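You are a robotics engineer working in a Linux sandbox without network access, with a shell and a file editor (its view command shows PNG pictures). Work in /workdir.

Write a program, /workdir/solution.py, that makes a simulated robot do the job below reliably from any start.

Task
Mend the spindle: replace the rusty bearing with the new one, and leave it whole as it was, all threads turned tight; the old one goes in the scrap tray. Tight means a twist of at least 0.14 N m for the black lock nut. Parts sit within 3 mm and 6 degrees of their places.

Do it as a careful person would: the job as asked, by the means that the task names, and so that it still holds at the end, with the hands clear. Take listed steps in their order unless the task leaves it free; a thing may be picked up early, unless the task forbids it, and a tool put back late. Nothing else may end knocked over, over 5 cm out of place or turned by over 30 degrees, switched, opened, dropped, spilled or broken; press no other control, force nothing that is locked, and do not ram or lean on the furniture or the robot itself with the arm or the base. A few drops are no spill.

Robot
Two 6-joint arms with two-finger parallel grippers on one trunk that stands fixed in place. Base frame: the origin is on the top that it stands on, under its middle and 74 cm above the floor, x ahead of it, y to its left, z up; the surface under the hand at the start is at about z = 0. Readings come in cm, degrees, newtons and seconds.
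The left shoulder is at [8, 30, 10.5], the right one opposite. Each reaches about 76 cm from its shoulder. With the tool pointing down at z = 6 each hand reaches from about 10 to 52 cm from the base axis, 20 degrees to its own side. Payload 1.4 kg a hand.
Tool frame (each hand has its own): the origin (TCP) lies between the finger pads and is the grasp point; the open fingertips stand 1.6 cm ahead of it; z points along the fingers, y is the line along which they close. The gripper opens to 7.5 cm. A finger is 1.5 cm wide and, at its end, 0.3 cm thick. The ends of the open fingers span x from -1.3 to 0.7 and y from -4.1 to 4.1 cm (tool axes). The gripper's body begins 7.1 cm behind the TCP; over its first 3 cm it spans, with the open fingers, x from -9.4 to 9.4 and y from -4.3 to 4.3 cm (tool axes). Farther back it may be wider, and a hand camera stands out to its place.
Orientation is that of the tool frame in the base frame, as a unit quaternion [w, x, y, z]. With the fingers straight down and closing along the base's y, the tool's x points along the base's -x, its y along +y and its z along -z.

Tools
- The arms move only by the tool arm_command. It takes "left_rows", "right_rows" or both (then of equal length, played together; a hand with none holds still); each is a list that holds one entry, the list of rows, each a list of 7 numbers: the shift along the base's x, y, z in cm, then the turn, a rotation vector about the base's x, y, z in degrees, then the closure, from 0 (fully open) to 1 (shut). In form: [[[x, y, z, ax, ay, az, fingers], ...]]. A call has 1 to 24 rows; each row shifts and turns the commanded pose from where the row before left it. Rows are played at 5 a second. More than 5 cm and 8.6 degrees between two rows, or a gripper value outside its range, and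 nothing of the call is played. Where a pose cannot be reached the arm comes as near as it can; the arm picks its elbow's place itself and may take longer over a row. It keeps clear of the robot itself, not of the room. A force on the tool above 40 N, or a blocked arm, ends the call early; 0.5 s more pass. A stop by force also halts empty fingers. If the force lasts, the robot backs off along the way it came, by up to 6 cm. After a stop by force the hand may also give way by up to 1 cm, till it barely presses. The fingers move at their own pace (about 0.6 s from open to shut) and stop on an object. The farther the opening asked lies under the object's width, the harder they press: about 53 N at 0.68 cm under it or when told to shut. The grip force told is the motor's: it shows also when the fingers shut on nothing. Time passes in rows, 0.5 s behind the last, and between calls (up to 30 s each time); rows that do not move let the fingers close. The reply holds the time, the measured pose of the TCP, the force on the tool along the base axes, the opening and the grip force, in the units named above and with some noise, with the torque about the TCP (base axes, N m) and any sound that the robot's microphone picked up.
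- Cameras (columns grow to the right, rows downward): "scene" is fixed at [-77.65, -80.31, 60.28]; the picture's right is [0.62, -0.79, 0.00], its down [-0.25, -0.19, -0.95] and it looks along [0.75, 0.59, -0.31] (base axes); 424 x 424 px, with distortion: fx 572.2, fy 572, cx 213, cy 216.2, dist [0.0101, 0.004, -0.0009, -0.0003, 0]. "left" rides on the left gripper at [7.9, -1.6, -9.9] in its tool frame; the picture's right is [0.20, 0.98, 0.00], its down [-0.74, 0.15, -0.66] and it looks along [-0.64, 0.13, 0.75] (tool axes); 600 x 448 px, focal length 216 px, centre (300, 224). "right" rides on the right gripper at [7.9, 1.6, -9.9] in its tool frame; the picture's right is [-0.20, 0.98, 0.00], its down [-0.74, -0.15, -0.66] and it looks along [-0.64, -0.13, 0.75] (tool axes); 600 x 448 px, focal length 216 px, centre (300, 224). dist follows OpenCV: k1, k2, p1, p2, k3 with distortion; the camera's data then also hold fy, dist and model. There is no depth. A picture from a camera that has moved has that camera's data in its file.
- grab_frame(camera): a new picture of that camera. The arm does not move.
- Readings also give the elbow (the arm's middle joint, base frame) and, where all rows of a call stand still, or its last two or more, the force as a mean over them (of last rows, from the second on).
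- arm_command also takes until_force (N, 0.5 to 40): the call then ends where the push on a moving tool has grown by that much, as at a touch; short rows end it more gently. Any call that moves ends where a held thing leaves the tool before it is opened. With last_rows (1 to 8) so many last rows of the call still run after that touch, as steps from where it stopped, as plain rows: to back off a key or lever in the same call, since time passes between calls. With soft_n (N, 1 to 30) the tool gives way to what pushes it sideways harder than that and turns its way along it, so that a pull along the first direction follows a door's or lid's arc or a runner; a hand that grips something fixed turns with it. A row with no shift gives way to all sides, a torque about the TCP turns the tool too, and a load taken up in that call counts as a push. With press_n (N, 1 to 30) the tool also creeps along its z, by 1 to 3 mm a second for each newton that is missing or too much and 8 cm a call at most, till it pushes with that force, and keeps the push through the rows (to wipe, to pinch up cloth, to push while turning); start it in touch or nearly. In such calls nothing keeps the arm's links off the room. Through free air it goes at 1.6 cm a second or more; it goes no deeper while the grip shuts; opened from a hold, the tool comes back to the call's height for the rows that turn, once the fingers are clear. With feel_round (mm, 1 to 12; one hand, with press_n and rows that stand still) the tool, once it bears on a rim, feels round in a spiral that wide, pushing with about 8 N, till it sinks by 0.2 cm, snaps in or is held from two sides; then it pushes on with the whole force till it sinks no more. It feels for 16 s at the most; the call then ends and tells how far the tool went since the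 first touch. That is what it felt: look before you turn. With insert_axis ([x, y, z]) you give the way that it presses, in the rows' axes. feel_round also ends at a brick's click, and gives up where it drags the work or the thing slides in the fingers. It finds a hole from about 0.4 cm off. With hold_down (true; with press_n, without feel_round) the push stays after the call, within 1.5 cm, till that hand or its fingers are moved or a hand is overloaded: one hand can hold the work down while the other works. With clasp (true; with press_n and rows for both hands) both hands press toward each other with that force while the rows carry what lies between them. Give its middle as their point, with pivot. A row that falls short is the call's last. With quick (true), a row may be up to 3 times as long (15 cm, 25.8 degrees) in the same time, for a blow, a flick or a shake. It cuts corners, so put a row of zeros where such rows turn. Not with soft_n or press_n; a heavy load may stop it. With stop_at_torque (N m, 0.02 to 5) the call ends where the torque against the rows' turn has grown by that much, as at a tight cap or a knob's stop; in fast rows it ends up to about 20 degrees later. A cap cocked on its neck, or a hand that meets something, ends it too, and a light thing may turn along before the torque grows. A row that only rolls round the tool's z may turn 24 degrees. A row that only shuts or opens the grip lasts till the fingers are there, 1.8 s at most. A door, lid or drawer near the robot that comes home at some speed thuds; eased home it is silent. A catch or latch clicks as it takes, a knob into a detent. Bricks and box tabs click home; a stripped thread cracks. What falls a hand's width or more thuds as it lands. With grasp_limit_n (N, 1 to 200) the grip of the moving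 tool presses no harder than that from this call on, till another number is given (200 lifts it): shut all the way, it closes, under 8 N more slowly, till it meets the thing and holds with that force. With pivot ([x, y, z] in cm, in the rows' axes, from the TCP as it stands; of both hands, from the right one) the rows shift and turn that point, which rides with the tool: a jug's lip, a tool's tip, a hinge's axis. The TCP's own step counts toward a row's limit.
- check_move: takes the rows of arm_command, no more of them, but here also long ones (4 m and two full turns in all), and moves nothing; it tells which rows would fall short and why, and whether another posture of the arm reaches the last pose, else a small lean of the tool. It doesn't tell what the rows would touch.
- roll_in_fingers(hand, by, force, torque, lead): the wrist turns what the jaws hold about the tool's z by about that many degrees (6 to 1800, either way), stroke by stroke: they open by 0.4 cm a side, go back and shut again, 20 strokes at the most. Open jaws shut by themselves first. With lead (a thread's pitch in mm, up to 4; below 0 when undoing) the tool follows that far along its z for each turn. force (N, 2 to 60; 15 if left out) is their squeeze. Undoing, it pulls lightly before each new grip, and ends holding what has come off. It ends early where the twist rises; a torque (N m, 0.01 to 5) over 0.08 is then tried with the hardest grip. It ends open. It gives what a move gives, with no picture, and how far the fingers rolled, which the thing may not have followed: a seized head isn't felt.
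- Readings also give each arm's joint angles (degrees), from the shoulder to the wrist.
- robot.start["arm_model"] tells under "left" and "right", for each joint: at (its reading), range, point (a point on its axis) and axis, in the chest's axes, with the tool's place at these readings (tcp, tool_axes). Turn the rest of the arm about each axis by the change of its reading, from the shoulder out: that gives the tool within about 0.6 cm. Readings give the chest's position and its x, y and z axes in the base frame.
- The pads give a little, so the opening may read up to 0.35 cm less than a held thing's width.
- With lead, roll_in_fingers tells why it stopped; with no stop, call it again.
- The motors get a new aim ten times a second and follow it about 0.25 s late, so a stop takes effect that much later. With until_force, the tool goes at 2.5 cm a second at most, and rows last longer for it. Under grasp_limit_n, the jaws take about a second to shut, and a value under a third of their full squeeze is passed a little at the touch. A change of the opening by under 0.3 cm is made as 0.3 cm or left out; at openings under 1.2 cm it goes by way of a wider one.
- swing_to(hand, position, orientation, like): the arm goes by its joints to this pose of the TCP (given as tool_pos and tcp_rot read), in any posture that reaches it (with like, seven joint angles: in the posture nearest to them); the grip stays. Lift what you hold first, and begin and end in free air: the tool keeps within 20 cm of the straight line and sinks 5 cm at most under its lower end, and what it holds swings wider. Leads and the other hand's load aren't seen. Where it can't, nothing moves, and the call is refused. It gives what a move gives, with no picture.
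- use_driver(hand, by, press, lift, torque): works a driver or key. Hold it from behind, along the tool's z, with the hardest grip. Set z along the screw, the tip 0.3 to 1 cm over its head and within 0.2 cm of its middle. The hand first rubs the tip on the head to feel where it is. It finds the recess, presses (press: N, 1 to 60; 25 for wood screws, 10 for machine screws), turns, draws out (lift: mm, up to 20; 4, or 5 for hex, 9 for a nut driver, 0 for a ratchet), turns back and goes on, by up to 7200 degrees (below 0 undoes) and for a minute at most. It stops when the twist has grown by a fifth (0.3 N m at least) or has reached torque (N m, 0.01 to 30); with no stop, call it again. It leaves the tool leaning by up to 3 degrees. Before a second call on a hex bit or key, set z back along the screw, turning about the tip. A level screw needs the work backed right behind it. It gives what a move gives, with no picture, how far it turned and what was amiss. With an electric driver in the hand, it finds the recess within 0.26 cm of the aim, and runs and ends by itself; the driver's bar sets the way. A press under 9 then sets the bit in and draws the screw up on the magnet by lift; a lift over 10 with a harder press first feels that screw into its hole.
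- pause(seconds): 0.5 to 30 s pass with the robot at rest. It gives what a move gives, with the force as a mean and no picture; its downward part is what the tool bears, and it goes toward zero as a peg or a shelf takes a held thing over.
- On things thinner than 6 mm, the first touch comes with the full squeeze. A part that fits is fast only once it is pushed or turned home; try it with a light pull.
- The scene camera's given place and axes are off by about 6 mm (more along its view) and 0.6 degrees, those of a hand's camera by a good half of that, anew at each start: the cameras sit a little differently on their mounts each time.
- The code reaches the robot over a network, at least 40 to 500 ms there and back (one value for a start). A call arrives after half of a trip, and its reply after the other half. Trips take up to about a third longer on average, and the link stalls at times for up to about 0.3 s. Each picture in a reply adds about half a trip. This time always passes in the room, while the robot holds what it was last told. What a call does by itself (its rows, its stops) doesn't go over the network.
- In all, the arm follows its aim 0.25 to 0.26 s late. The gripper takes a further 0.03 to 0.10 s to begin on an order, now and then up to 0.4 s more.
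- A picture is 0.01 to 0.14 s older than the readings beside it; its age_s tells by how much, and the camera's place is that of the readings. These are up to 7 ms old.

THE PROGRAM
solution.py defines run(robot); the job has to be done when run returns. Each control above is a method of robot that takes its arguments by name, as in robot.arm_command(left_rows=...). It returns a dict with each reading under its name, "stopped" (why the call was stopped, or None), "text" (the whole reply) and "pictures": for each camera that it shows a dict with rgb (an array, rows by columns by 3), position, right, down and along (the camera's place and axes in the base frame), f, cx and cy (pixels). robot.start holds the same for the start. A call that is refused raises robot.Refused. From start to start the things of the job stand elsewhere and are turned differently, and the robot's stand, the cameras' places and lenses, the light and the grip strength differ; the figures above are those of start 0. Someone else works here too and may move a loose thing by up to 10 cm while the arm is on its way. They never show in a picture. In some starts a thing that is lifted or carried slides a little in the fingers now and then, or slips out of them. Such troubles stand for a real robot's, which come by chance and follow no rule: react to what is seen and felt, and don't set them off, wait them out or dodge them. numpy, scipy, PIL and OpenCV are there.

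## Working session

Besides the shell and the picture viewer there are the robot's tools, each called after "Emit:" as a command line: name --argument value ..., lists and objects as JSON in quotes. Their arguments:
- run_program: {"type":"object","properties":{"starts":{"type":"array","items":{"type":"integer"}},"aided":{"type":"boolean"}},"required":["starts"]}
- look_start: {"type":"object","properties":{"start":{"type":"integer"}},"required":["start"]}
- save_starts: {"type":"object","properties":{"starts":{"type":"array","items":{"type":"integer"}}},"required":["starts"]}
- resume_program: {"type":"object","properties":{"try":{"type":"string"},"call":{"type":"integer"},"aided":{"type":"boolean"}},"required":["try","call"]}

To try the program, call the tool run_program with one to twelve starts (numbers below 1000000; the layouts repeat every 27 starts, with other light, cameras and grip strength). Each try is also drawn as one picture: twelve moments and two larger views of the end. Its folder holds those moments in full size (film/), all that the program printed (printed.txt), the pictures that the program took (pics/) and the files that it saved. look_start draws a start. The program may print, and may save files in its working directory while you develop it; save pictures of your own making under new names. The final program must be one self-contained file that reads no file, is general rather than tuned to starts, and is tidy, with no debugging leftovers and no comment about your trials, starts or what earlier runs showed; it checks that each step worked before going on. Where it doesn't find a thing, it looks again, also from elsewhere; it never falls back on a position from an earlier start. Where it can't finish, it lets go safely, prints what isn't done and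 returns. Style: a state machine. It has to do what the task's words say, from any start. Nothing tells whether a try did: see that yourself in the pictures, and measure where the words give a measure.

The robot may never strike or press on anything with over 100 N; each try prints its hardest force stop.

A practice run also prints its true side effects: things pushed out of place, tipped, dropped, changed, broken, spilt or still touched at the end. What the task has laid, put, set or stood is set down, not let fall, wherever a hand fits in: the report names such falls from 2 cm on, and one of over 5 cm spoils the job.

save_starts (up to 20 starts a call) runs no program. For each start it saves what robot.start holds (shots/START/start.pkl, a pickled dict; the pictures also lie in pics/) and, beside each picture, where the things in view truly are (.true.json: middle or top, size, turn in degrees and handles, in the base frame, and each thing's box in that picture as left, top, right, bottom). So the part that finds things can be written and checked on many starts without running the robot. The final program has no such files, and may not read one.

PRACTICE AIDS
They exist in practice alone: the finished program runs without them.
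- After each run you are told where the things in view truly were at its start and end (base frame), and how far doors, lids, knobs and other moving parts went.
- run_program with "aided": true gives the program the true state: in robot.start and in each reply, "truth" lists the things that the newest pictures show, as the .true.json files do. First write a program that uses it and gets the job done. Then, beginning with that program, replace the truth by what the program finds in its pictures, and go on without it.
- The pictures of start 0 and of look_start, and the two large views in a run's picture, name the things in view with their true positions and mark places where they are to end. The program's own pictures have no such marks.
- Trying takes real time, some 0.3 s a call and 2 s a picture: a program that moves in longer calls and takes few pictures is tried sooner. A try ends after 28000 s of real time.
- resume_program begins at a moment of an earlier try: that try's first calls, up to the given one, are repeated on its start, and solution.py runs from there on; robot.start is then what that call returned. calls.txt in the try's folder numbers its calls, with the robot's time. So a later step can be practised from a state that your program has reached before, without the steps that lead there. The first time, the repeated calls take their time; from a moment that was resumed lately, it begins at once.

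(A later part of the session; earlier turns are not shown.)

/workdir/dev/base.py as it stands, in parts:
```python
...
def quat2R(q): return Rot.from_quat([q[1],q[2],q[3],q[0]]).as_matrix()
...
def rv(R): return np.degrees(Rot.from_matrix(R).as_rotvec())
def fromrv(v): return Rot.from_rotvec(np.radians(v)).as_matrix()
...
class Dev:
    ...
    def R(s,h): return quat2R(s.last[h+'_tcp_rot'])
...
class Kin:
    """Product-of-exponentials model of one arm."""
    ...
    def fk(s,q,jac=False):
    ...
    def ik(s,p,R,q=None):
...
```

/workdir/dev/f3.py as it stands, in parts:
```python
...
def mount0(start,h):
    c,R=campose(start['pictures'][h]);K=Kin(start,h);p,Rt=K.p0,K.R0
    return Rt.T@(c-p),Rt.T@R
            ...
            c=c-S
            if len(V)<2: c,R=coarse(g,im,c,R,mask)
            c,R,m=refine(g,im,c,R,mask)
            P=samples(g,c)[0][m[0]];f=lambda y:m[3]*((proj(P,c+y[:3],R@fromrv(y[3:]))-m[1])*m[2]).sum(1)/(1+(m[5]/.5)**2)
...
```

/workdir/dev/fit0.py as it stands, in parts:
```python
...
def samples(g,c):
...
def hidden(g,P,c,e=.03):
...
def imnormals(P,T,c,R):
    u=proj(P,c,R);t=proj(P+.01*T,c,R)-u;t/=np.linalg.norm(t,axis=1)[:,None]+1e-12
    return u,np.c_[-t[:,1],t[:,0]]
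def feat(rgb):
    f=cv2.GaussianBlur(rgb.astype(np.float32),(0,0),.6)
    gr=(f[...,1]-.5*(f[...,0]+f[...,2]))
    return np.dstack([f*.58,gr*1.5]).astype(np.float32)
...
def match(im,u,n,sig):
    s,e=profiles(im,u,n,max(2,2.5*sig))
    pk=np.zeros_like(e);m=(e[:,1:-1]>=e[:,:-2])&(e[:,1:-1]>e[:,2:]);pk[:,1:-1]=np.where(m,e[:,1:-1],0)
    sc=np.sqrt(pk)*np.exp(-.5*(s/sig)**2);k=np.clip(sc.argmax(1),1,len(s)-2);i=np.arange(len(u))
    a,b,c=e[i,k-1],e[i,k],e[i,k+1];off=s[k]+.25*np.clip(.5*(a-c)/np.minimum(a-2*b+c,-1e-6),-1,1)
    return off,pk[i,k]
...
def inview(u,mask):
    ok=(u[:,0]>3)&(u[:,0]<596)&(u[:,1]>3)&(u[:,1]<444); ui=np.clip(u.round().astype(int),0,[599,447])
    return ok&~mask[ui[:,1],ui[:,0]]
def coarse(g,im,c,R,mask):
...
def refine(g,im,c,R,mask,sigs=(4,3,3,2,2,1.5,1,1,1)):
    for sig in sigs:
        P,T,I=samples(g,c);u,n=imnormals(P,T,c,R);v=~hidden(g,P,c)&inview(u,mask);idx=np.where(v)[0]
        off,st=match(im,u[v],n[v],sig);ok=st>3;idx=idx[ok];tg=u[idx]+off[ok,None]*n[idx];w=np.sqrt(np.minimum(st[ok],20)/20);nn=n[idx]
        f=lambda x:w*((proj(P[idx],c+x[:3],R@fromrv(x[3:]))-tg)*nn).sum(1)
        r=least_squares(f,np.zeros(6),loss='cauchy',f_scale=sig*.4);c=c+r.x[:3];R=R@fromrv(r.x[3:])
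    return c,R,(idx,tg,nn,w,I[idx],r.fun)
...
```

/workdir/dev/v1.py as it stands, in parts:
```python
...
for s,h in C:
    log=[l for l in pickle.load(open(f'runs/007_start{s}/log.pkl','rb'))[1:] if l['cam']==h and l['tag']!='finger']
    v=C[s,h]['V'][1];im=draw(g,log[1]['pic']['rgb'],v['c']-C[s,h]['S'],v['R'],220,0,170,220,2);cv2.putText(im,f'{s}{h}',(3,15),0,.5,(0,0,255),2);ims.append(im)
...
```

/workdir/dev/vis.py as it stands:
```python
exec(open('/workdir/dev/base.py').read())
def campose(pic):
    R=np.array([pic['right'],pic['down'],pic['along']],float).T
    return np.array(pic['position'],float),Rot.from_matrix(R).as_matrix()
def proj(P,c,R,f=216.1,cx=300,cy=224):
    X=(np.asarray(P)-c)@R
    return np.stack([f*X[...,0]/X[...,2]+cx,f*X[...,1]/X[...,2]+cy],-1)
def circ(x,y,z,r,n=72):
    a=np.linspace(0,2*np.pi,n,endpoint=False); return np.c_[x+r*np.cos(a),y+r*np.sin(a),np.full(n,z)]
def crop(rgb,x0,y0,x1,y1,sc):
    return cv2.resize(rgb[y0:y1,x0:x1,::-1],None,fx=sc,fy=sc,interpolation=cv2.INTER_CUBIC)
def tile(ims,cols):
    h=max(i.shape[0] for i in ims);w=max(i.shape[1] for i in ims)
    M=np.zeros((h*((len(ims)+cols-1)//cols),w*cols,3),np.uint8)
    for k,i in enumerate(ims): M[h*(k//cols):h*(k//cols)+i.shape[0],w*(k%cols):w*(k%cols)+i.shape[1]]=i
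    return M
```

View /workdir/pics/a.png

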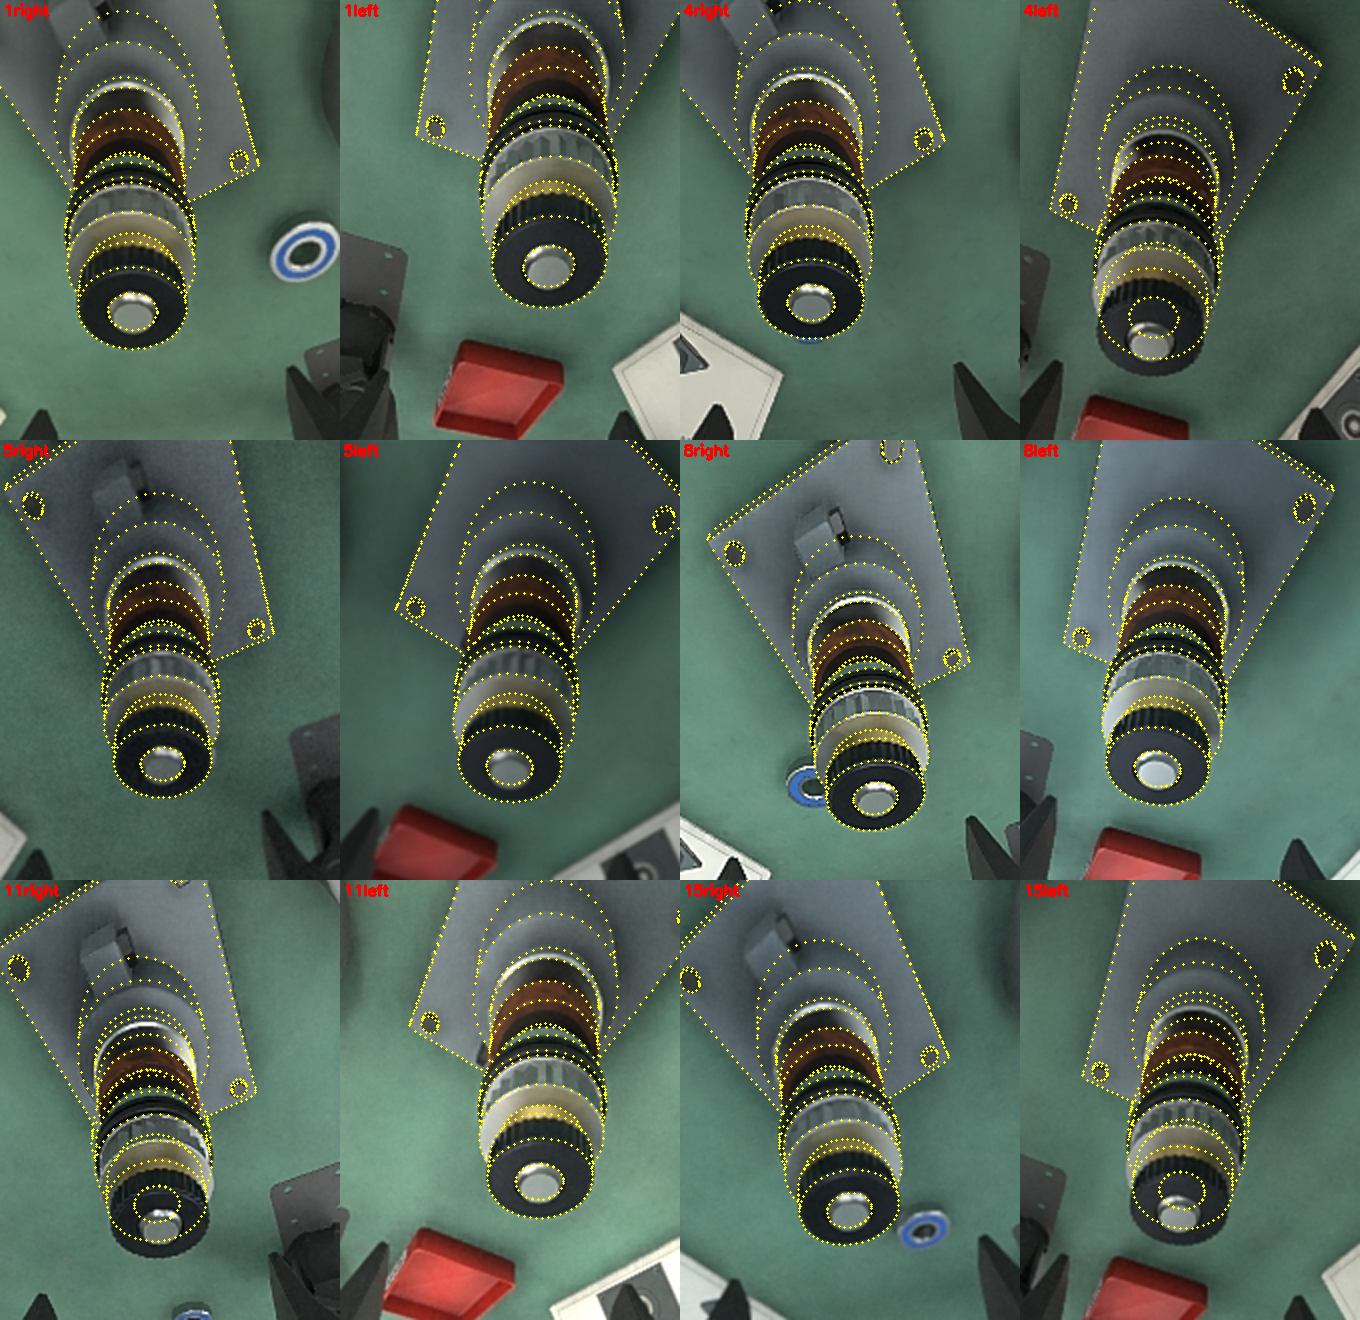

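```bash
cd /workdir; cat >> dev/fit0.py <<'E'
def tableness(rgb):
    f=cv2.GaussianBlur(rgb.astype(np.float32),(0,0),1.0)+8
    uv=np.log(f[...,1:2]/f[...,[0,2]]); s=uv[:200:4,::4].reshape(-1,2); s=s[(s[:,0]>.15)&(s[:,1]>0)&(s[:,1]<s[:,0]+.05)]
    m=np.median(s,0); d=np.linalg.norm(uv-m,axis=2)/np.linalg.norm(m)
    return np.clip((.75-d)/.5,0,1).astype(np.float32)
def outline(g,c,R):
    P,T,I=samples(g,c);v=~hidden(g,P,c);P,T,I=P[v],T[v],I[v]
    N=np.cross(T,P-c);N/=np.linalg.norm(N,axis=1)[:,None]
    def hit(Q): return hidden(g,c+(Q-c)*(c[2]/np.maximum(c[2]-Q[:,2],.5))[:,None],c,0)
    a,b=hit(P+.15*N),hit(P-.15*N);k=a!=b
    return P[k],T[k],np.where(a[k],-1,1)[:,None]*N[k]
def silfit(g,tab,c,R,mask,sigs=(16,12,8,6,4,3,2)):
    c0,R0=c,R
    for sig in sigs:
        P,T,N=outline(g,c,R);u,n=imnormals(P,T,c,R);n*=np.sign(((proj(P+.01*N,c,R)-u)*n).sum(1))[:,None];v=inview(u,mask);P,u,n=P[v],u[v],n[v]
        s=np.arange(-2*sig-3,2*sig+3.1,.5);xy=(u[:,None]+s[None,:,None]*n[:,None]).astype(np.float32)
        pr=cv2.remap(tab,xy[...,0],xy[...,1],cv2.INTER_LINEAR,borderMode=cv2.BORDER_REPLICATE);cs=np.cumsum(pr,1)
        e=(cs[:,12:]-2*cs[:,6:-6]+cs[:,:-12])/6;s=s[6:-6]+.25;k=(e*np.exp(-.25*(s/sig)**2)).argmax(1);w=np.clip(e[np.arange(len(k)),k],0,1);tg=u+s[k,None]*n
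        f=lambda x:np.r_[w*((proj(P,c+x[:3],R@fromrv(x[3:]))-tg)*n).sum(1),(c+x[:3]-c0)*sig*.5,rv(R0.T@R@fromrv(x[3:]))*sig*.08]
        r=least_squares(f,np.zeros(6),loss='cauchy',f_scale=sig*.4);c=c+r.x[:3];R=R@fromrv(r.x[3:])
    return c,R
E
python3 - <<'E'
s=open('dev/f3.py').read()
s=s.replace("if len(V)<2: c,R=coarse(g,im,c,R,mask)","if not V and not skip: skip=1;continue\n            c,R=silfit(g,tableness(l['pic']['rgb']),c,R,mask,(16,12,12,8,6,4,3,2) if len(V)<2 else (6,4,3,2))").replace("V=[]","V=[];skip=0").replace("refine(g,im,c,R,mask)","refine(g,im,c,R,mask,(1.5,1.2,1,1))")
open('dev/f3.py','w').write(s)
E
export OMP_NUM_THREADS=1 OPENBLAS_NUM_THREADS=1; (python3 dev/f3.py 1 4 5 > /tmp/a.txt 2>&1 &  python3 dev/f3.py 8 11 15 >/tmp/b.txt 2>&1; wait); cat /tmp/a.txt /tmp/b.txt | cut -c1-130
cat > dev/j1.py <<'E'
exec(open('dev/vis.py').read())
C={**pickle.load(open('dev/cal1.pkl','rb')),**pickle.load(open('dev/cal8.pkl','rb'))}
for (s,h),D in C.items():
    K=Kin(D['start'],h);Q=np.array([v['q'] for v in D['V']]);Qc=np.array([K.ik(*v['cmd'],v['q'])[0] for v in D['V']])
    e=(Q-Qc)[1:15];dq=np.diff(Qc,axis=0)[:14]
    out=[]
    for j in range(6):
        m=np.abs(dq[:,j])>2;A=np.c_[np.sign(dq[m,j]),np.ones(m.sum())];x=np.linalg.lstsq(A,e[m,j],rcond=None)[0];out.append('%.2f %.2f (%.2f)'%(*x,(A@x-e[m,j]).std()))
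    print(s,h[0],' | '.join(out))
E
python3 dev/j1.py
```

```text
1 right x [ 1.72  0.72  0.59 -1.53  0.62 -1.33  0.13  0.26 -0.28 -0.32 -0.19 -0.4 ] rms [0.17 0.18 0.13 0.32 0.21 0.52] inl [0.8, 
1 left x [ 2.18 -0.06  1.97 -5.01  0.8  -3.8  -0.18 -0.59 -1.12 -0.41 -0.06  0.18] rms [0.39 0.25 0.13 0.45 1.84 0.64] inl [0.7, 0
4 right x [ 1.46 -0.07 -0.08 -1.27  1.32 -0.29  0.4   0.65 -0.39 -0.83 -0.2  -0.37] rms [0.12 0.2  0.14 0.23 0.14 0.41] inl [0.8, 
4 left x [-0.66  1.14 -0.91  3.32  2.35  0.57 -0.35  0.07  0.69  0.58  0.05 -0.  ] rms [0.4  0.57 0.58 0.86 0.96 1.15] inl [0.8, 0
Traceback (most recent call last):
  File "/workdir/dev/f3.py", line 22, in <module>
    c,R=silfit(g,tableness(l['pic']['rgb']),c,R,mask,(16,12,12,8,6,4,3,2) if len(V)<2 else (6,4,3,2))
        ~~~~~~^^^^^^^^^^^^^^^^^^^^^^^^^^^^^^^^^^^^^^^^^^^^^^^^^^^^^^^^^^^^^^^^^^^^^^^^^^^^^^^^^^^^^^^
  File "<string>", line 109, in silfit
cv2.error: OpenCV(4.12.0) /io/opencv/modules/imgproc/src/imgwarp.cpp:1703: error: (-215:Assertion failed) !_map1.empty() in functi

8 right x [-0.95  0.65 -1.3   3.71 -0.03 -3.9   0.55 -0.54  0.56  0.1  -0.09 -0.05] rms [0.12 0.17 0.15 0.25 0.29 0.35] inl [0.8, 
8 left x [-0.74  1.2  -0.23  1.62  0.15 -2.   -0.08  0.31 -0.31  0.34  0.01  0.  ] rms [0.19 0.12 0.14 0.14 0.46 0.19] inl [0.8, 0
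11 right x [-0.08  0.21 -0.55  2.3  -0.52 -1.74  0.66  0.09  0.01  0.34  0.11  0.01] rms [0.21 0.19 0.25 0.33 0.44 0.33] inl [0.8,
11 left x [ 1.29 -0.18  0.06 -1.52  1.13  1.47  0.31 -0.84 -0.35 -0.32  0.19  0.22] rms [0.12 0.26 0.11 0.19 0.34 0.29] inl [0.8, 
15 right x [-1.09 -0.36 -1.16  2.97 -1.33  2.98 -0.1  -0.6   0.52  0.12 -0.51 -0.08] rms [0.11 0.11 0.09 0.17 0.21 0.13] inl [0.8,
15 left x [-0.76 -0.53  0.44  0.81 -0.69 -0.81  0.7  -0.02 -0.31 -0.2  -0.04 -0.  ] rms [0.08 0.1  0.19 0.28 0.27 0.32] inl [0.8, 
1 r -0.22 -0.20 (0.12) | -0.40 -0.17 (0.17) | -0.54 0.27 (0.17) | -0.65 -0.02 (0.11) | -0.41 -0.11 (0.24) | -0.51 -0.05 (0.15)
1 l -0.11 0.14 (0.08) | -0.53 0.27 (0.15) | -0.44 -0.27 (0.34) | -0.69 0.31 (0.22) | -0.34 0.09 (0.00) | -0.48 0.08 (0.11)
4 r -0.07 0.36 (0.30) | -0.38 0.26 (0.10) | -0.41 -0.21 (0.27) | -0.57 0.03 (0.12) | -0.62 -0.02 (0.27) | -0.30 0.15 (0.32)
4 l -0.33 0.07 (0.10) | -0.74 -0.07 (0.20) | -0.61 0.11 (0.33) | -0.67 -0.02 (0.19) | -0.57 -0.18 (0.07) | -0.47 0.09 (0.17)
5 r -0.29 0.13 (0.13) | -0.63 0.15 (0.15) | -0.60 -0.09 (0.18) | -0.67 0.28 (0.15) | -0.49 0.14 (0.08) | -0.48 -0.03 (0.17)
5 l -0.26 0.23 (0.13) | -0.42 -0.07 (0.19) | -0.63 -0.00 (0.18) | -0.66 0.14 (0.15) | -0.50 0.26 (0.15) | -0.44 0.17 (0.16)
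8 r -0.23 0.25 (0.16) | -0.43 0.22 (0.20) | -0.59 -0.35 (0.27) | -0.70 0.45 (0.22) | -0.60 0.02 (0.17) | -0.34 0.20 (0.13)
8 l -0.22 0.10 (0.18) | -0.68 -0.30 (0.13) | -0.67 0.24 (0.19) | -0.69 -0.01 (0.18) | -0.40 -0.07 (0.03) | -0.40 0.07 (0.14)
11 r -0.24 -0.17 (0.10) | -0.50 0.23 (0.16) | -0.36 -0.01 (0.23) | -0.37 -0.03 (0.14) | -0.29 -0.11 (0.07) | -0.44 -0.21 (0.10)
11 l -0.40 -0.19 (0.27) | -0.51 -0.04 (0.16) | -0.53 0.09 (0.13) | -0.71 0.08 (0.15) | -0.56 -0.15 (0.24) | -0.19 -0.24 (0.26)
15 r -0.22 -0.01 (0.10) | -0.51 -0.15 (0.17) | -0.73 0.25 (0.22) | -0.61 -0.00 (0.13) | -0.34 0.04 (0.19) | -0.40 -0.14 (0.16)
15 l -0.25 0.03 (0.07) | -0.60 0.24 (0.23) | -0.49 -0.08 (0.23) | -0.66 0.09 (0.19) | -0.49 -0.05 (0.01) | -0.48 0.00 (0.10)
```

```bash
cd /workdir; sed -i 's/v=inview(u,mask);P,u,n=P\[v\],u\[v\],n\[v\]/&\n        if len(P)<20: break/' dev/fit0.py; sed -i "s/            if not V and not skip: skip=1;continue/            if not V and not skip: skip=1;continue\n            if l['tag']=='low' and s in(1,4,5): continue/" dev/f3.py; export OMP_NUM_THREADS=1 OPENBLAS_NUM_THREADS=1; python3 dev/f3.py 1 4 5 | cut -c1-130
cat > dev/j2.py <<'E'
exec(open('dev/vis.py').read())
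from scipy.optimize import least_squares
np.set_printoptions(precision=2)
C={**pickle.load(open('dev/cal1.pkl','rb')),**pickle.load(open('dev/cal8.pkl','rb'))}
for (s,h),D in C.items():
    K=Kin(D['start'],h);M=D['M'];V=D['V'];Q=np.array([v['q'] for v in V]);Qc=np.array([K.ik(*v['cmd'],v['q'])[0] for v in V])
    sg=np.zeros_like(Q)
    for i in range(1,len(Q)): sg[i]=np.clip(sg[i-1]+(Q[i]-Q[i-1])/.3,-1,1)
    tau=[]
    for q in Q:
        p,R,J,P=K.fk(q,True);A=J[3:].T;ms=[(P[1]+P[2])/2,(P[2]+P[3])/2,(P[3]*2+p)/3]
        tau.append([sum(np.cross(m-P[j],[0,0,-1])@A[j]*w for m,w,k in zip(ms,(1,.9,1.3),(1,2,4)) if k>=j)/30 for j in range(6)])
    tau=np.array(tau);tau-=tau[1]
    keep=[i for i,v in enumerate(V) if i>0 and v['n']/v['N']>.68 and v['tag']=='sp']
    out=[]
    for sb,sf in((1e-4,1e-4),(.5,1e-4),(.5,2)):
        SIG=np.r_[[2.]*6,[.35]*3,[.4]*3,[sb]*6,[sf]*6]
        def res(z):
            x=z*SIG;o=[z*.1]
            for i in keep:
                v=V[i];p,R=K.fk(Q[i]+x[:6]+x[12:18]*sg[i]+x[18:]*tau[i]);c=p+R@(M[0]+x[6:9]);R=R@M[1]@fromrv(x[9:12]);o.append(np.r_[(c-v['c'])/.05,rv(v['R'].T@R)/.15])
            return np.concatenate(o)
        r=least_squares(res,np.zeros(24),loss='soft_l1');e=r.fun[24:].reshape(-1,6);x=r.x*SIG
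        out.append('%.2f/%.2f'%(np.median(np.linalg.norm(e[:,:3],axis=1))*.05,np.median(np.linalg.norm(e[:,3:],axis=1))*.15))
    print(s,h[0],len(keep),out,'off',x[:6].round(1),'mnt',x[6:9],'bl',x[12:18],'fx',x[19:23])
E
python3 dev/j2.py
```

```text
1 right x [ 2.32  0.34  1.01 -1.52  1.4  -0.99 -0.09  0.17 -0.29 -0.22  0.09 -0.03] rms [0.19 0.1  0.05 0.17 0.18 0.25] inl [0.8, 
1 left x [ 3.47  0.    0.2  -3.52  1.39 -2.94 -0.02  0.04 -0.42 -0.16  0.1   0.17] rms [0.44 0.2  0.06 0.46 2.05 0.7 ] inl [0.7, 0
4 right x [ 2.49 -0.53  0.2  -1.13  2.29  0.45  0.15  0.48 -0.35 -0.63  0.03 -0.05] rms [0.15 0.12 0.04 0.17 0.12 0.22] inl [0.8, 
4 left x [-1.38  0.78  1.21  1.76  1.92  0.03 -0.48 -0.35  0.07  0.34 -0.01  0.1 ] rms [0.11 0.08 0.07 0.15 0.24 0.17] inl [0.8, 0
5 right x [ 0.29  0.23 -0.21  0.9   1.92  0.07  0.61  0.64 -0.89 -0.04 -0.48 -0.87] rms [0.06 0.11 0.08 0.17 0.29 0.12] inl [0.7, 
5 left x [ 0.15 -0.76  1.1   0.12  0.82  2.85 -0.13 -0.03 -0.    0.05 -0.05 -0.11] rms [0.04 0.2  0.15 0.4  0.32 0.21] inl [0.7, 0
1 r 14 ['0.17/0.35', '0.18/0.22', '0.15/0.16'] off [ 2.3  0.1  2.2 -3.7  1.6 -1. ] mnt [ 0.02  0.18 -1.03] bl [-0.11 -0.01  0.01 -0.09 -0.17 -0.11] fx [ 0.48 -2.03  0.67 10.81]
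1 l 13 ['0.25/0.41', '0.19/0.35', '0.19/0.31'] off [ 3.2  0.   1.1 -5.5  1.4 -3.1] mnt [ 0.22 -0.08 -1.14] bl [-0.13 -0.13 -0.14 -0.11 -0.15 -0.16] fx [ 0.11  0.44 -1.16 12.36]
4 r 14 ['0.15/0.24', '0.11/0.19', '0.13/0.18'] off [ 2.5 -0.6  1.6 -2.7  2.5  0.5] mnt [ 0.16  0.46 -1.01] bl [-0.09 -0.01 -0.01 -0.05 -0.13 -0.08] fx [ 0.52 -0.47  1.85  3.26]
4 l 14 ['0.11/0.30', '0.10/0.17', '0.09/0.16'] off [-1.4  0.   1.7  1.1  1.9  0. ] mnt [-0.53 -0.39  0.25] bl [-0.2  -0.08 -0.05  0.01 -0.08 -0.02] fx [ 0.47  1.1   0.31 14.4 ]
5 r 14 ['0.12/0.34', '0.10/0.31', '0.08/0.26'] off [ 0.2 -0.3  0.1 -0.8  1.8 -0.3] mnt [ 0.88  0.72 -1.13] bl [-0.14  0.08  0.11  0.08 -0.12 -0.02] fx [ 0.45  1.58  2.03 28.02]
5 l 13 ['0.08/0.27', '0.09/0.20', '0.08/0.16'] off [ 0.3 -1.4  1.1  0.2  1.3  3. ] mnt [-0.24 -0.05  0.18] bl [-0.21 -0.01 -0.05 -0.02 -0.11 -0.07] fx [0.49 1.85 1.67 6.94]
8 r 14 ['0.12/0.31', '0.11/0.21', '0.11/0.18'] off [-1.1  0.6 -1.5  2.7  0.1 -4.1] mnt [ 0.85 -0.44  0.37] bl [-0.13 -0.04  0.04  0.04 -0.04 -0.08] fx [ 0.45 -0.27 -0.6  19.38]
8 l 14 ['0.10/0.21', '0.09/0.21', '0.08/0.18'] off [-1.1  0.3  1.1 -0.6 -0.1 -2.3] mnt [ 0.    0.14 -0.66] bl [-0.19 -0.04 -0.05  0.07 -0.13 -0.05] fx [ 0.34  1.87  1.34 27.91]
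11 r 14 ['0.10/0.26', '0.10/0.21', '0.09/0.20'] off [-0.5  0.2  1.   0.4 -0.9 -2.1] mnt [ 0.75  0.3  -0.68] bl [-0.11  0.05  0.02  0.06 -0.02 -0.07] fx [ 0.23  0.95  1.17 12.22]
11 l 13 ['0.21/0.31', '0.20/0.24', '0.15/0.28'] off [ 2.8 -2.   2.  -1.6  2.7  2.7] mnt [-0.55 -0.52 -0.34] bl [-0.15 -0.03 -0.08 -0.01 -0.14 -0.07] fx [ 0.72  1.78  2.44 -7.21]
15 r 14 ['0.09/0.25', '0.10/0.20', '0.10/0.15'] off [-1.1 -0.5 -0.8  2.3 -1.2  2.9] mnt [-0.06 -0.55  0.32] bl [-0.09 -0.01  0.03  0.01 -0.02 -0.09] fx [0.62 0.54 1.18 9.45]
15 l 14 ['0.08/0.20', '0.07/0.13', '0.07/0.12'] off [-0.9 -1.   1.3 -0.1 -0.7 -0.9] mnt [ 0.63 -0.13 -0.47] bl [-0.15 -0.04 -0.02  0.06 -0.13 -0.07] fx [ 0.5   1.32  1.68 10.92]
```

```bash
cd /workdir; cat > dev/v2.py <<'E'
exec(open('dev/fit0.py').read())
log=pickle.load(open('runs/007_start8/log.pkl','rb'))[1:]
L=[l for l in log if l['tag']=='finger']
print([l['read'][l['cam']+'_gripper_width'] for l in L])
ims=[]
for i in (5,7):
    im=crop(L[i]['pic']['rgb'],110,160,470,420,3);im=(255*(im/255.)**.6).astype(np.uint8)
    c,R=campose(L[i]['pic']);l=L[i]['read'];p=np.array(l['left_tool_pos']);Rt=quat2R(l['left_tcp_rot']);w=l['left_gripper_width']/2
    for P in ([0,0,0],[.7,w,1.6],[-1.3,w,1.6],[.7,-w,1.6],[-1.3,-w,1.6],[0,w,-7.1],[0,-w,-7.1]):
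        u=proj(p+Rt@P,c,R);cv2.circle(im,tuple(((u-[110,160]+.5)*3).astype(int)),3,(0,255,255),-1)
    ims.append(im[:620])
cv2.imwrite('pics/a.png',tile(ims,1))
E
python3 dev/v2.py
```

```text
[7.5, 5.3, 2.99, 1.1, 7.46, 7.5, 5.3, 2.99, 1.1, 7.46]
```

View /workdir/pics/a.png

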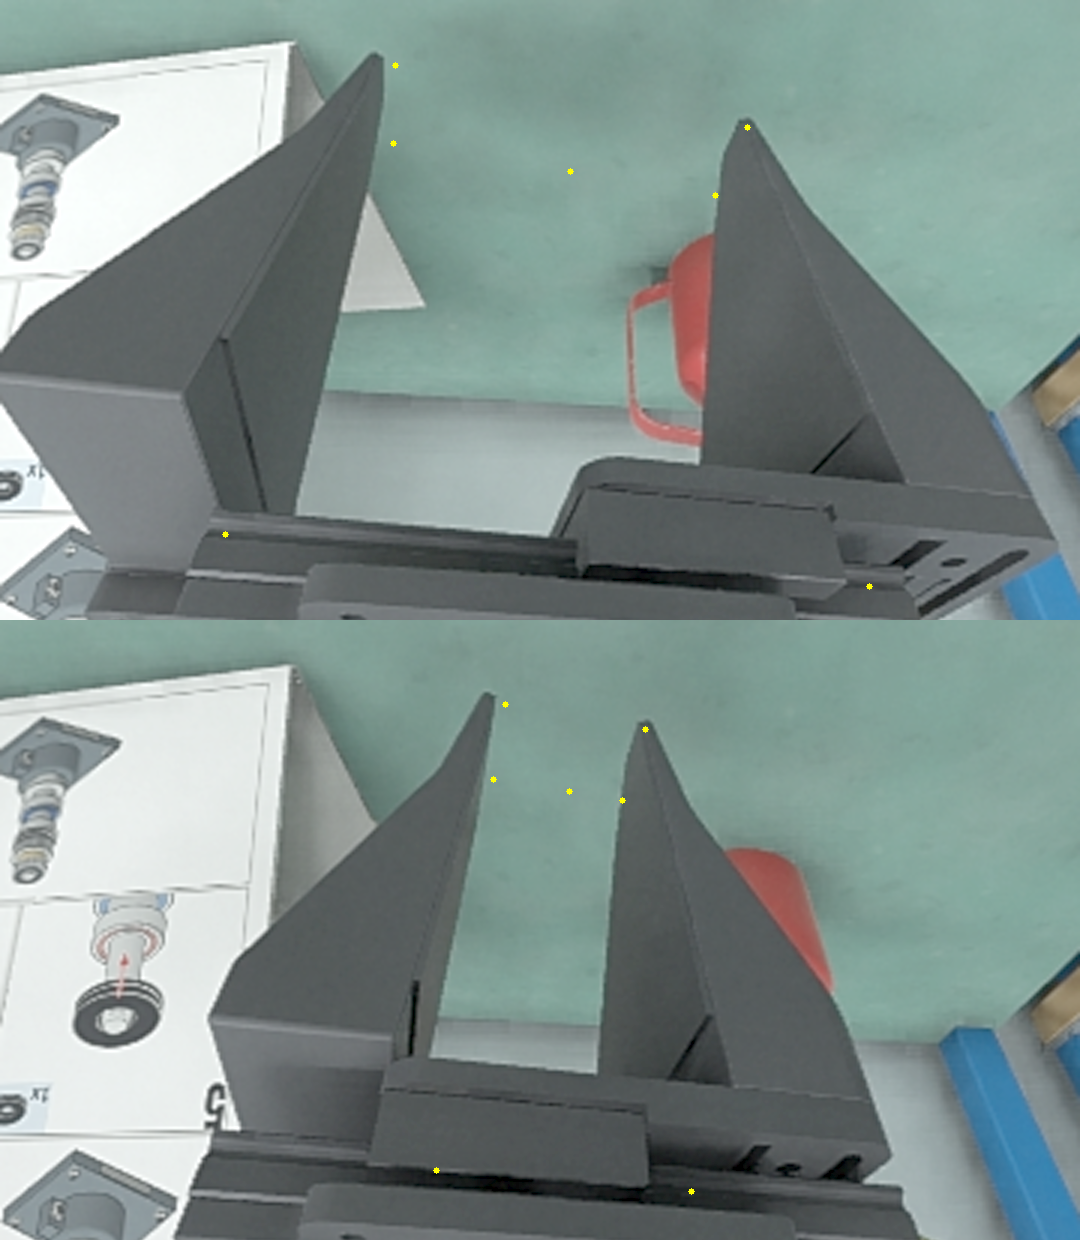

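```bash
cd /workdir; cat > dev/g1.py <<'E'
exec(open('dev/fit0.py').read())
def mount0(start,h):
    c,R=campose(start['pictures'][h]);K=Kin(start,h);p,Rt=K.p0,K.R0
    return Rt.T@(c-p),Rt.T@R
cams=[]
for s in (8,1,4,5,11,15):
    log=pickle.load(open(f'runs/007_start{s}/log.pkl','rb'))
    for h in('left','right'):
        L=[l for l in log[1:] if l['tag']=='finger' and l['cam']==h][:4]
        cams.append(dict(s=s,h=h,M=mount0(log[0]['start'],h),ims=[feat(l['pic']['rgb']) for l in L],rgb=[l['pic']['rgb'] for l in L],w=[7.5,5.25,3.0,1.125],x=np.zeros(6),wr=[l['read'][h+'_gripper_width'] for l in L]))
for c in cams[:4]: print(c['M'][0],c['wr'])
pts={'B':[(1,7.5,723,158),(1,3,627,140),(-1,7.5,383,100)],'C':[(1,7.5,743,119),(1,3,641,102),(-1,7.5,381,56),(-1,3,493,75)],
'D':[(1,7.5,752,121),(1,3,650,102),(-1,7.5,372,53),(-1,3,485,72)],'E':[(1,7.5,808,208),(1,3,690,190),(-1,7.5,290,138),(-1,3,440,152)],
'F':[(1,7.5,962,381),(1,3,832,373),(-1,7.5,30,318),(-1,3,235,337)],'A':[(1,7.5,701,462),(1,3,598,452),(-1,7.5,300,490)],'G':[(1,7.5,905,482),(1,3,733,464)]}
M=cams[0]['M'];names=list(pts)
def f(x):
    o=[x[:3]/1,[x[3+3*names.index('C')+1]*30]]
    for i,n in enumerate(names):
        P=x[3+3*i:6+3*i]
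        for sg,w,u,v in pts[n]: o.append(proj([P[0],sg*(w/2+P[1]),P[2]],M[0]+x[:3],M[1])-(np.array([u+.5,v+.5])/3-.5+[110,160]))
        if n in'ABG': o.append([P[1]*30])
    return np.concatenate(o)
r=least_squares(f,np.zeros(24));print(r.x[:3],dict(zip(names,r.x[3:].reshape(-1,3))),np.abs(r.fun).max())
V=r.x[3:].reshape(-1,3).copy();cams[0]['x'][:3]=r.x[:3];V0=V.copy()
E=[('B','A',14,.05,.8),('B','C',3,.25,.75),('C','D',2,.4,.6),('D','E',7,.15,.85),('E','F',14,.08,.85)]
def fs(V,w):
    P=[];T=[]
    for sg in(1,-1):
        for a,b,n,lo,hi in E:
            a,b=V[names.index(a)],V[names.index(b)];t=np.linspace(lo,hi,n)[:,None]
            P.append((a+(b-a)*t+[0,w/2,0])*[1,sg,1]);T.append(np.tile((b-a)*[1,sg,1]/np.linalg.norm(b-a),(n,1)))
    return np.vstack(P),np.vstack(T)
def cam(c,x): return c['M'][0]+x[:3],c['M'][1]@fromrv(x[3:])
PS=np.r_[[.35]*3,[.35]*3]
def meas(c,sig):
    out=[]
    for im,w in zip(c['ims'],c['w']):
        P,T=fs(V,w);u,n=imnormals(P,T,*cam(c,c['x']));off,st=match(im,u,n,sig);out.append((u+off[:,None]*n,n,np.sqrt(np.minimum(st,20)/20)))
    return out
def rs(c,x,V,m): return np.concatenate([w*((proj(fs(V,ww)[0],*cam(c,x))-t)*n).sum(1) for (t,n,w),ww in zip(m,c['w'])]+[x/PS*.5])
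for c in cams:
    for sig in(8,6,4,3,2,1.5):
        m=meas(c,sig);c['x']=least_squares(lambda x:rs(c,x,V,m),c['x'],loss='cauchy',f_scale=sig*.4).x
for it in range(3):
    ms=[meas(c,1.2) for c in cams]
    def f(z):
        W=z[:21].reshape(-1,3);return np.concatenate([rs(c,z[21+6*i:27+6*i],W,m) for i,(c,m) in enumerate(zip(cams,ms))]+[(W-V0).ravel()*.3,W[[0,1,5,6],1]*100])
    r=least_squares(f,np.r_[V.ravel(),np.concatenate([c['x'] for c in cams])],loss='soft_l1',f_scale=.3,max_nfev=6);V=r.x[:21].reshape(-1,3)
    for i,c in enumerate(cams): c['x']=r.x[21+6*i:27+6*i]
print(dict(zip(names,V)))
for c,m in zip(cams,ms): print(c['s'],c['h'],c['x'],'res %.2f'%np.median(np.abs(rs(c,c['x'],V,m))))
print(np.mean([c['x'] for c in cams],0))
pickle.dump({(c['s'],c['h']):c['x'] for c in cams},open('dev/mounts.pkl','wb'))
E
export OMP_NUM_THREADS=1 OPENBLAS_NUM_THREADS=1; time python3 dev/g1.py
```

```text
[ 7.88 -1.6  -9.94] [7.5, 5.3, 2.99, 1.1]
[ 7.92  1.6  -9.97] [7.5, 5.3, 2.99, 1.1]
[ 7.92 -1.68 -9.95] [7.5, 5.3, 3.0, 1.1]
[  7.84   1.62 -10.  ] [7.5, 5.3, 3.0, 1.1]
[-0.    0.31  0.  ] {'B': array([-0.1 , -0.01,  1.43]), 'C': array([ 1.03, -0.01,  1.29]), 'D': array([1.12, 0.14, 1.17]), 'E': array([ 1.09,  0.66, -1.5 ]), 'F': array([ 0.07,  2.9 , -4.47]), 'A': array([-4.02,  0.02, -4.11]), 'G': array([ 1.7 ,  0.07, -6.64])} 14.534408512459208
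{'B': array([-0.29, -0.05,  1.26]), 'C': array([ 0.87, -0.  ,  1.41]), 'D': array([0.89, 0.26, 1.46]), 'E': array([ 0.89,  0.74, -1.28]), 'F': array([ 0.89,  2.32, -5.06]), 'A': array([-4.6 ,  0.2 , -3.38]), 'G': array([ 1.7 ,  0.54, -6.64])}
8 left [-0.02  0.23 -0.17  0.09  0.07  0.25] res 0.16
8 right [ 0.66 -0.32 -0.14  0.2   0.55  0.08] res 0.15
1 left [ 0.35 -0.12 -0.09  0.01 -0.03  0.28] res 0.16
1 right [ 0.12 -0.19  0.22  0.46  0.04 -0.11] res 0.15
4 left [-0.41 -0.22  0.55  0.11  0.39 -0.04] res 0.13
4 right [ 0.13  0.12 -0.16 -0.07  0.23 -0.21] res 0.17
5 left [ 0.14  0.12  0.19  0.13 -0.11 -0.06] res 0.16
5 right [ 0.63  0.59 -0.71  0.35 -0.38 -0.36] res 0.17
11 left [ 0.14 -0.1  -0.12  0.11 -0.12  0.37] res 0.15
11 right [ 0.67  0.09 -0.44  0.37  0.13  0.16] res 0.14
15 left [ 0.76 -0.06 -0.23 -0.44 -0.13 -0.15] res 0.15
15 right [-0.05 -0.59  0.03  0.31  0.03 -0.16] res 0.15
[ 0.26 -0.04 -0.09  0.14  0.06  0.  ]
real	0m15.444s
user	0m15.067s
sys	0m0.289s
```

```bash
cd /workdir; cat > dev/m1.py <<'E'
exec(open('dev/vis.py').read())
np.set_printoptions(precision=3)
for h in('left','right'):
    A=[]
    for s in range(30):
        st=pickle.load(open(f'shots/{s}/start.pkl','rb'));c,R=campose(st['pictures'][h]);K=Kin(st,h);A.append(np.r_[K.R0.T@(c-K.p0),rv(K.R0.T@R)])
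    print(h,np.mean(A,0),np.std(A,0))
for s in (1,8):
  log=pickle.load(open(f'runs/007_start{s}/log.pkl','rb'));st=log[0]['start']
  for h in('left','right'):
    K=Kin(st,h);A=[];B=[];D=[]
    for l in log[1:]:
        if l['cam']!=h: continue
        c,R=campose(l['pic']);p,Rt=K.fk(np.array(l['read'][h+'_joint angles'])[K.idx]);A.append(np.r_[Rt.T@(c-p),rv(Rt.T@R)])
        p2=np.array(l['read'][h+'_tool_pos']);R2=quat2R(l['read'][h+'_tcp_rot']);B.append(np.r_[R2.T@(c-p2),rv(R2.T@R)]);D.append(np.r_[p-p2,rv(Rt@R2.T)])
    print(s,h,np.mean(A,0),np.std(A,0),np.std(B,0),np.std(D,0))
    print(np.array(B)[:7,:3].T)
print(log[3]['pic'].keys(), [l['pic']['age_s'] for l in log[1:8]])
print(st['chest position'],st['chest axes'])
E
python3 dev/m1.py
```

```text
left [  7.885  -1.643  -9.946 -34.366 -27.975  74.701] [0.05  0.047 0.022 0.055 0.051 0.038]
right [  7.898   1.646 -10.015 -29.524 -36.252  96.824] [0.043 0.048 0.027 0.057 0.056 0.035]
1 left [  7.867  -1.676  -9.931 -34.421 -27.918  74.739] [0.025 0.024 0.023 0.052 0.083 0.059] [0.03  0.025 0.019 0.055 0.063 0.054] [0.021 0.013 0.028 0.055 0.059 0.065]
[[ 7.905  7.891  7.92   7.929  7.94   7.856  7.859]
 [-1.689 -1.696 -1.7   -1.7   -1.733 -1.727 -1.681]
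 [-9.937 -9.948 -9.951 -9.944 -9.941 -9.948 -9.925]]
1 right [  7.871   1.594 -10.007 -29.529 -36.325  96.768] [0.027 0.02  0.021 0.064 0.056 0.043] [0.028 0.023 0.023 0.063 0.065 0.05 ] [0.015 0.018 0.02  0.057 0.056 0.053]
[[  7.871   7.81    7.845   7.863   7.853   7.893   7.89 ]
 [  1.615   1.607   1.597   1.605   1.604   1.591   1.577]
 [-10.013 -10.019  -9.99   -9.975  -9.974 -10.005 -10.002]]
8 left [  7.917  -1.619  -9.949 -34.337 -28.092  74.7  ] [0.021 0.017 0.015 0.089 0.042 0.045] [0.021 0.028 0.017 0.078 0.055 0.042] [0.018 0.019 0.02  0.057 0.045 0.058]
[[ 7.914  7.918  7.901  7.901  7.908  7.938  7.93 ]
 [-1.577 -1.546 -1.575 -1.588 -1.594 -1.613 -1.617]
 [-9.93  -9.949 -9.95  -9.948 -9.951 -9.951 -9.959]]
8 right [  7.907   1.653  -9.989 -29.355 -36.244  96.861] [0.02  0.019 0.015 0.058 0.082 0.047] [0.033 0.026 0.019 0.065 0.086 0.045] [0.019 0.016 0.024 0.062 0.051 0.059]
[[  7.941   7.976   7.963   7.956   7.944   7.893   7.881]
 [  1.624   1.653   1.677   1.637   1.646   1.661   1.702]
 [ -9.994  -9.999 -10.006 -10.017 -10.026  -9.993  -9.956]]
dict_keys(['position', 'right', 'down', 'along', 'f', 'cx', 'cy', 'age_s', 'rgb']) [0.038, 0.041, 0.024, 0.027, 0.05, 0.031, 0.03]
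[-0.01, 0.02, 10.51] [[1.0, 0.0, 0.0], [0.0, 1.0, 0.0], [0.0, 0.0, 1.0]]
```

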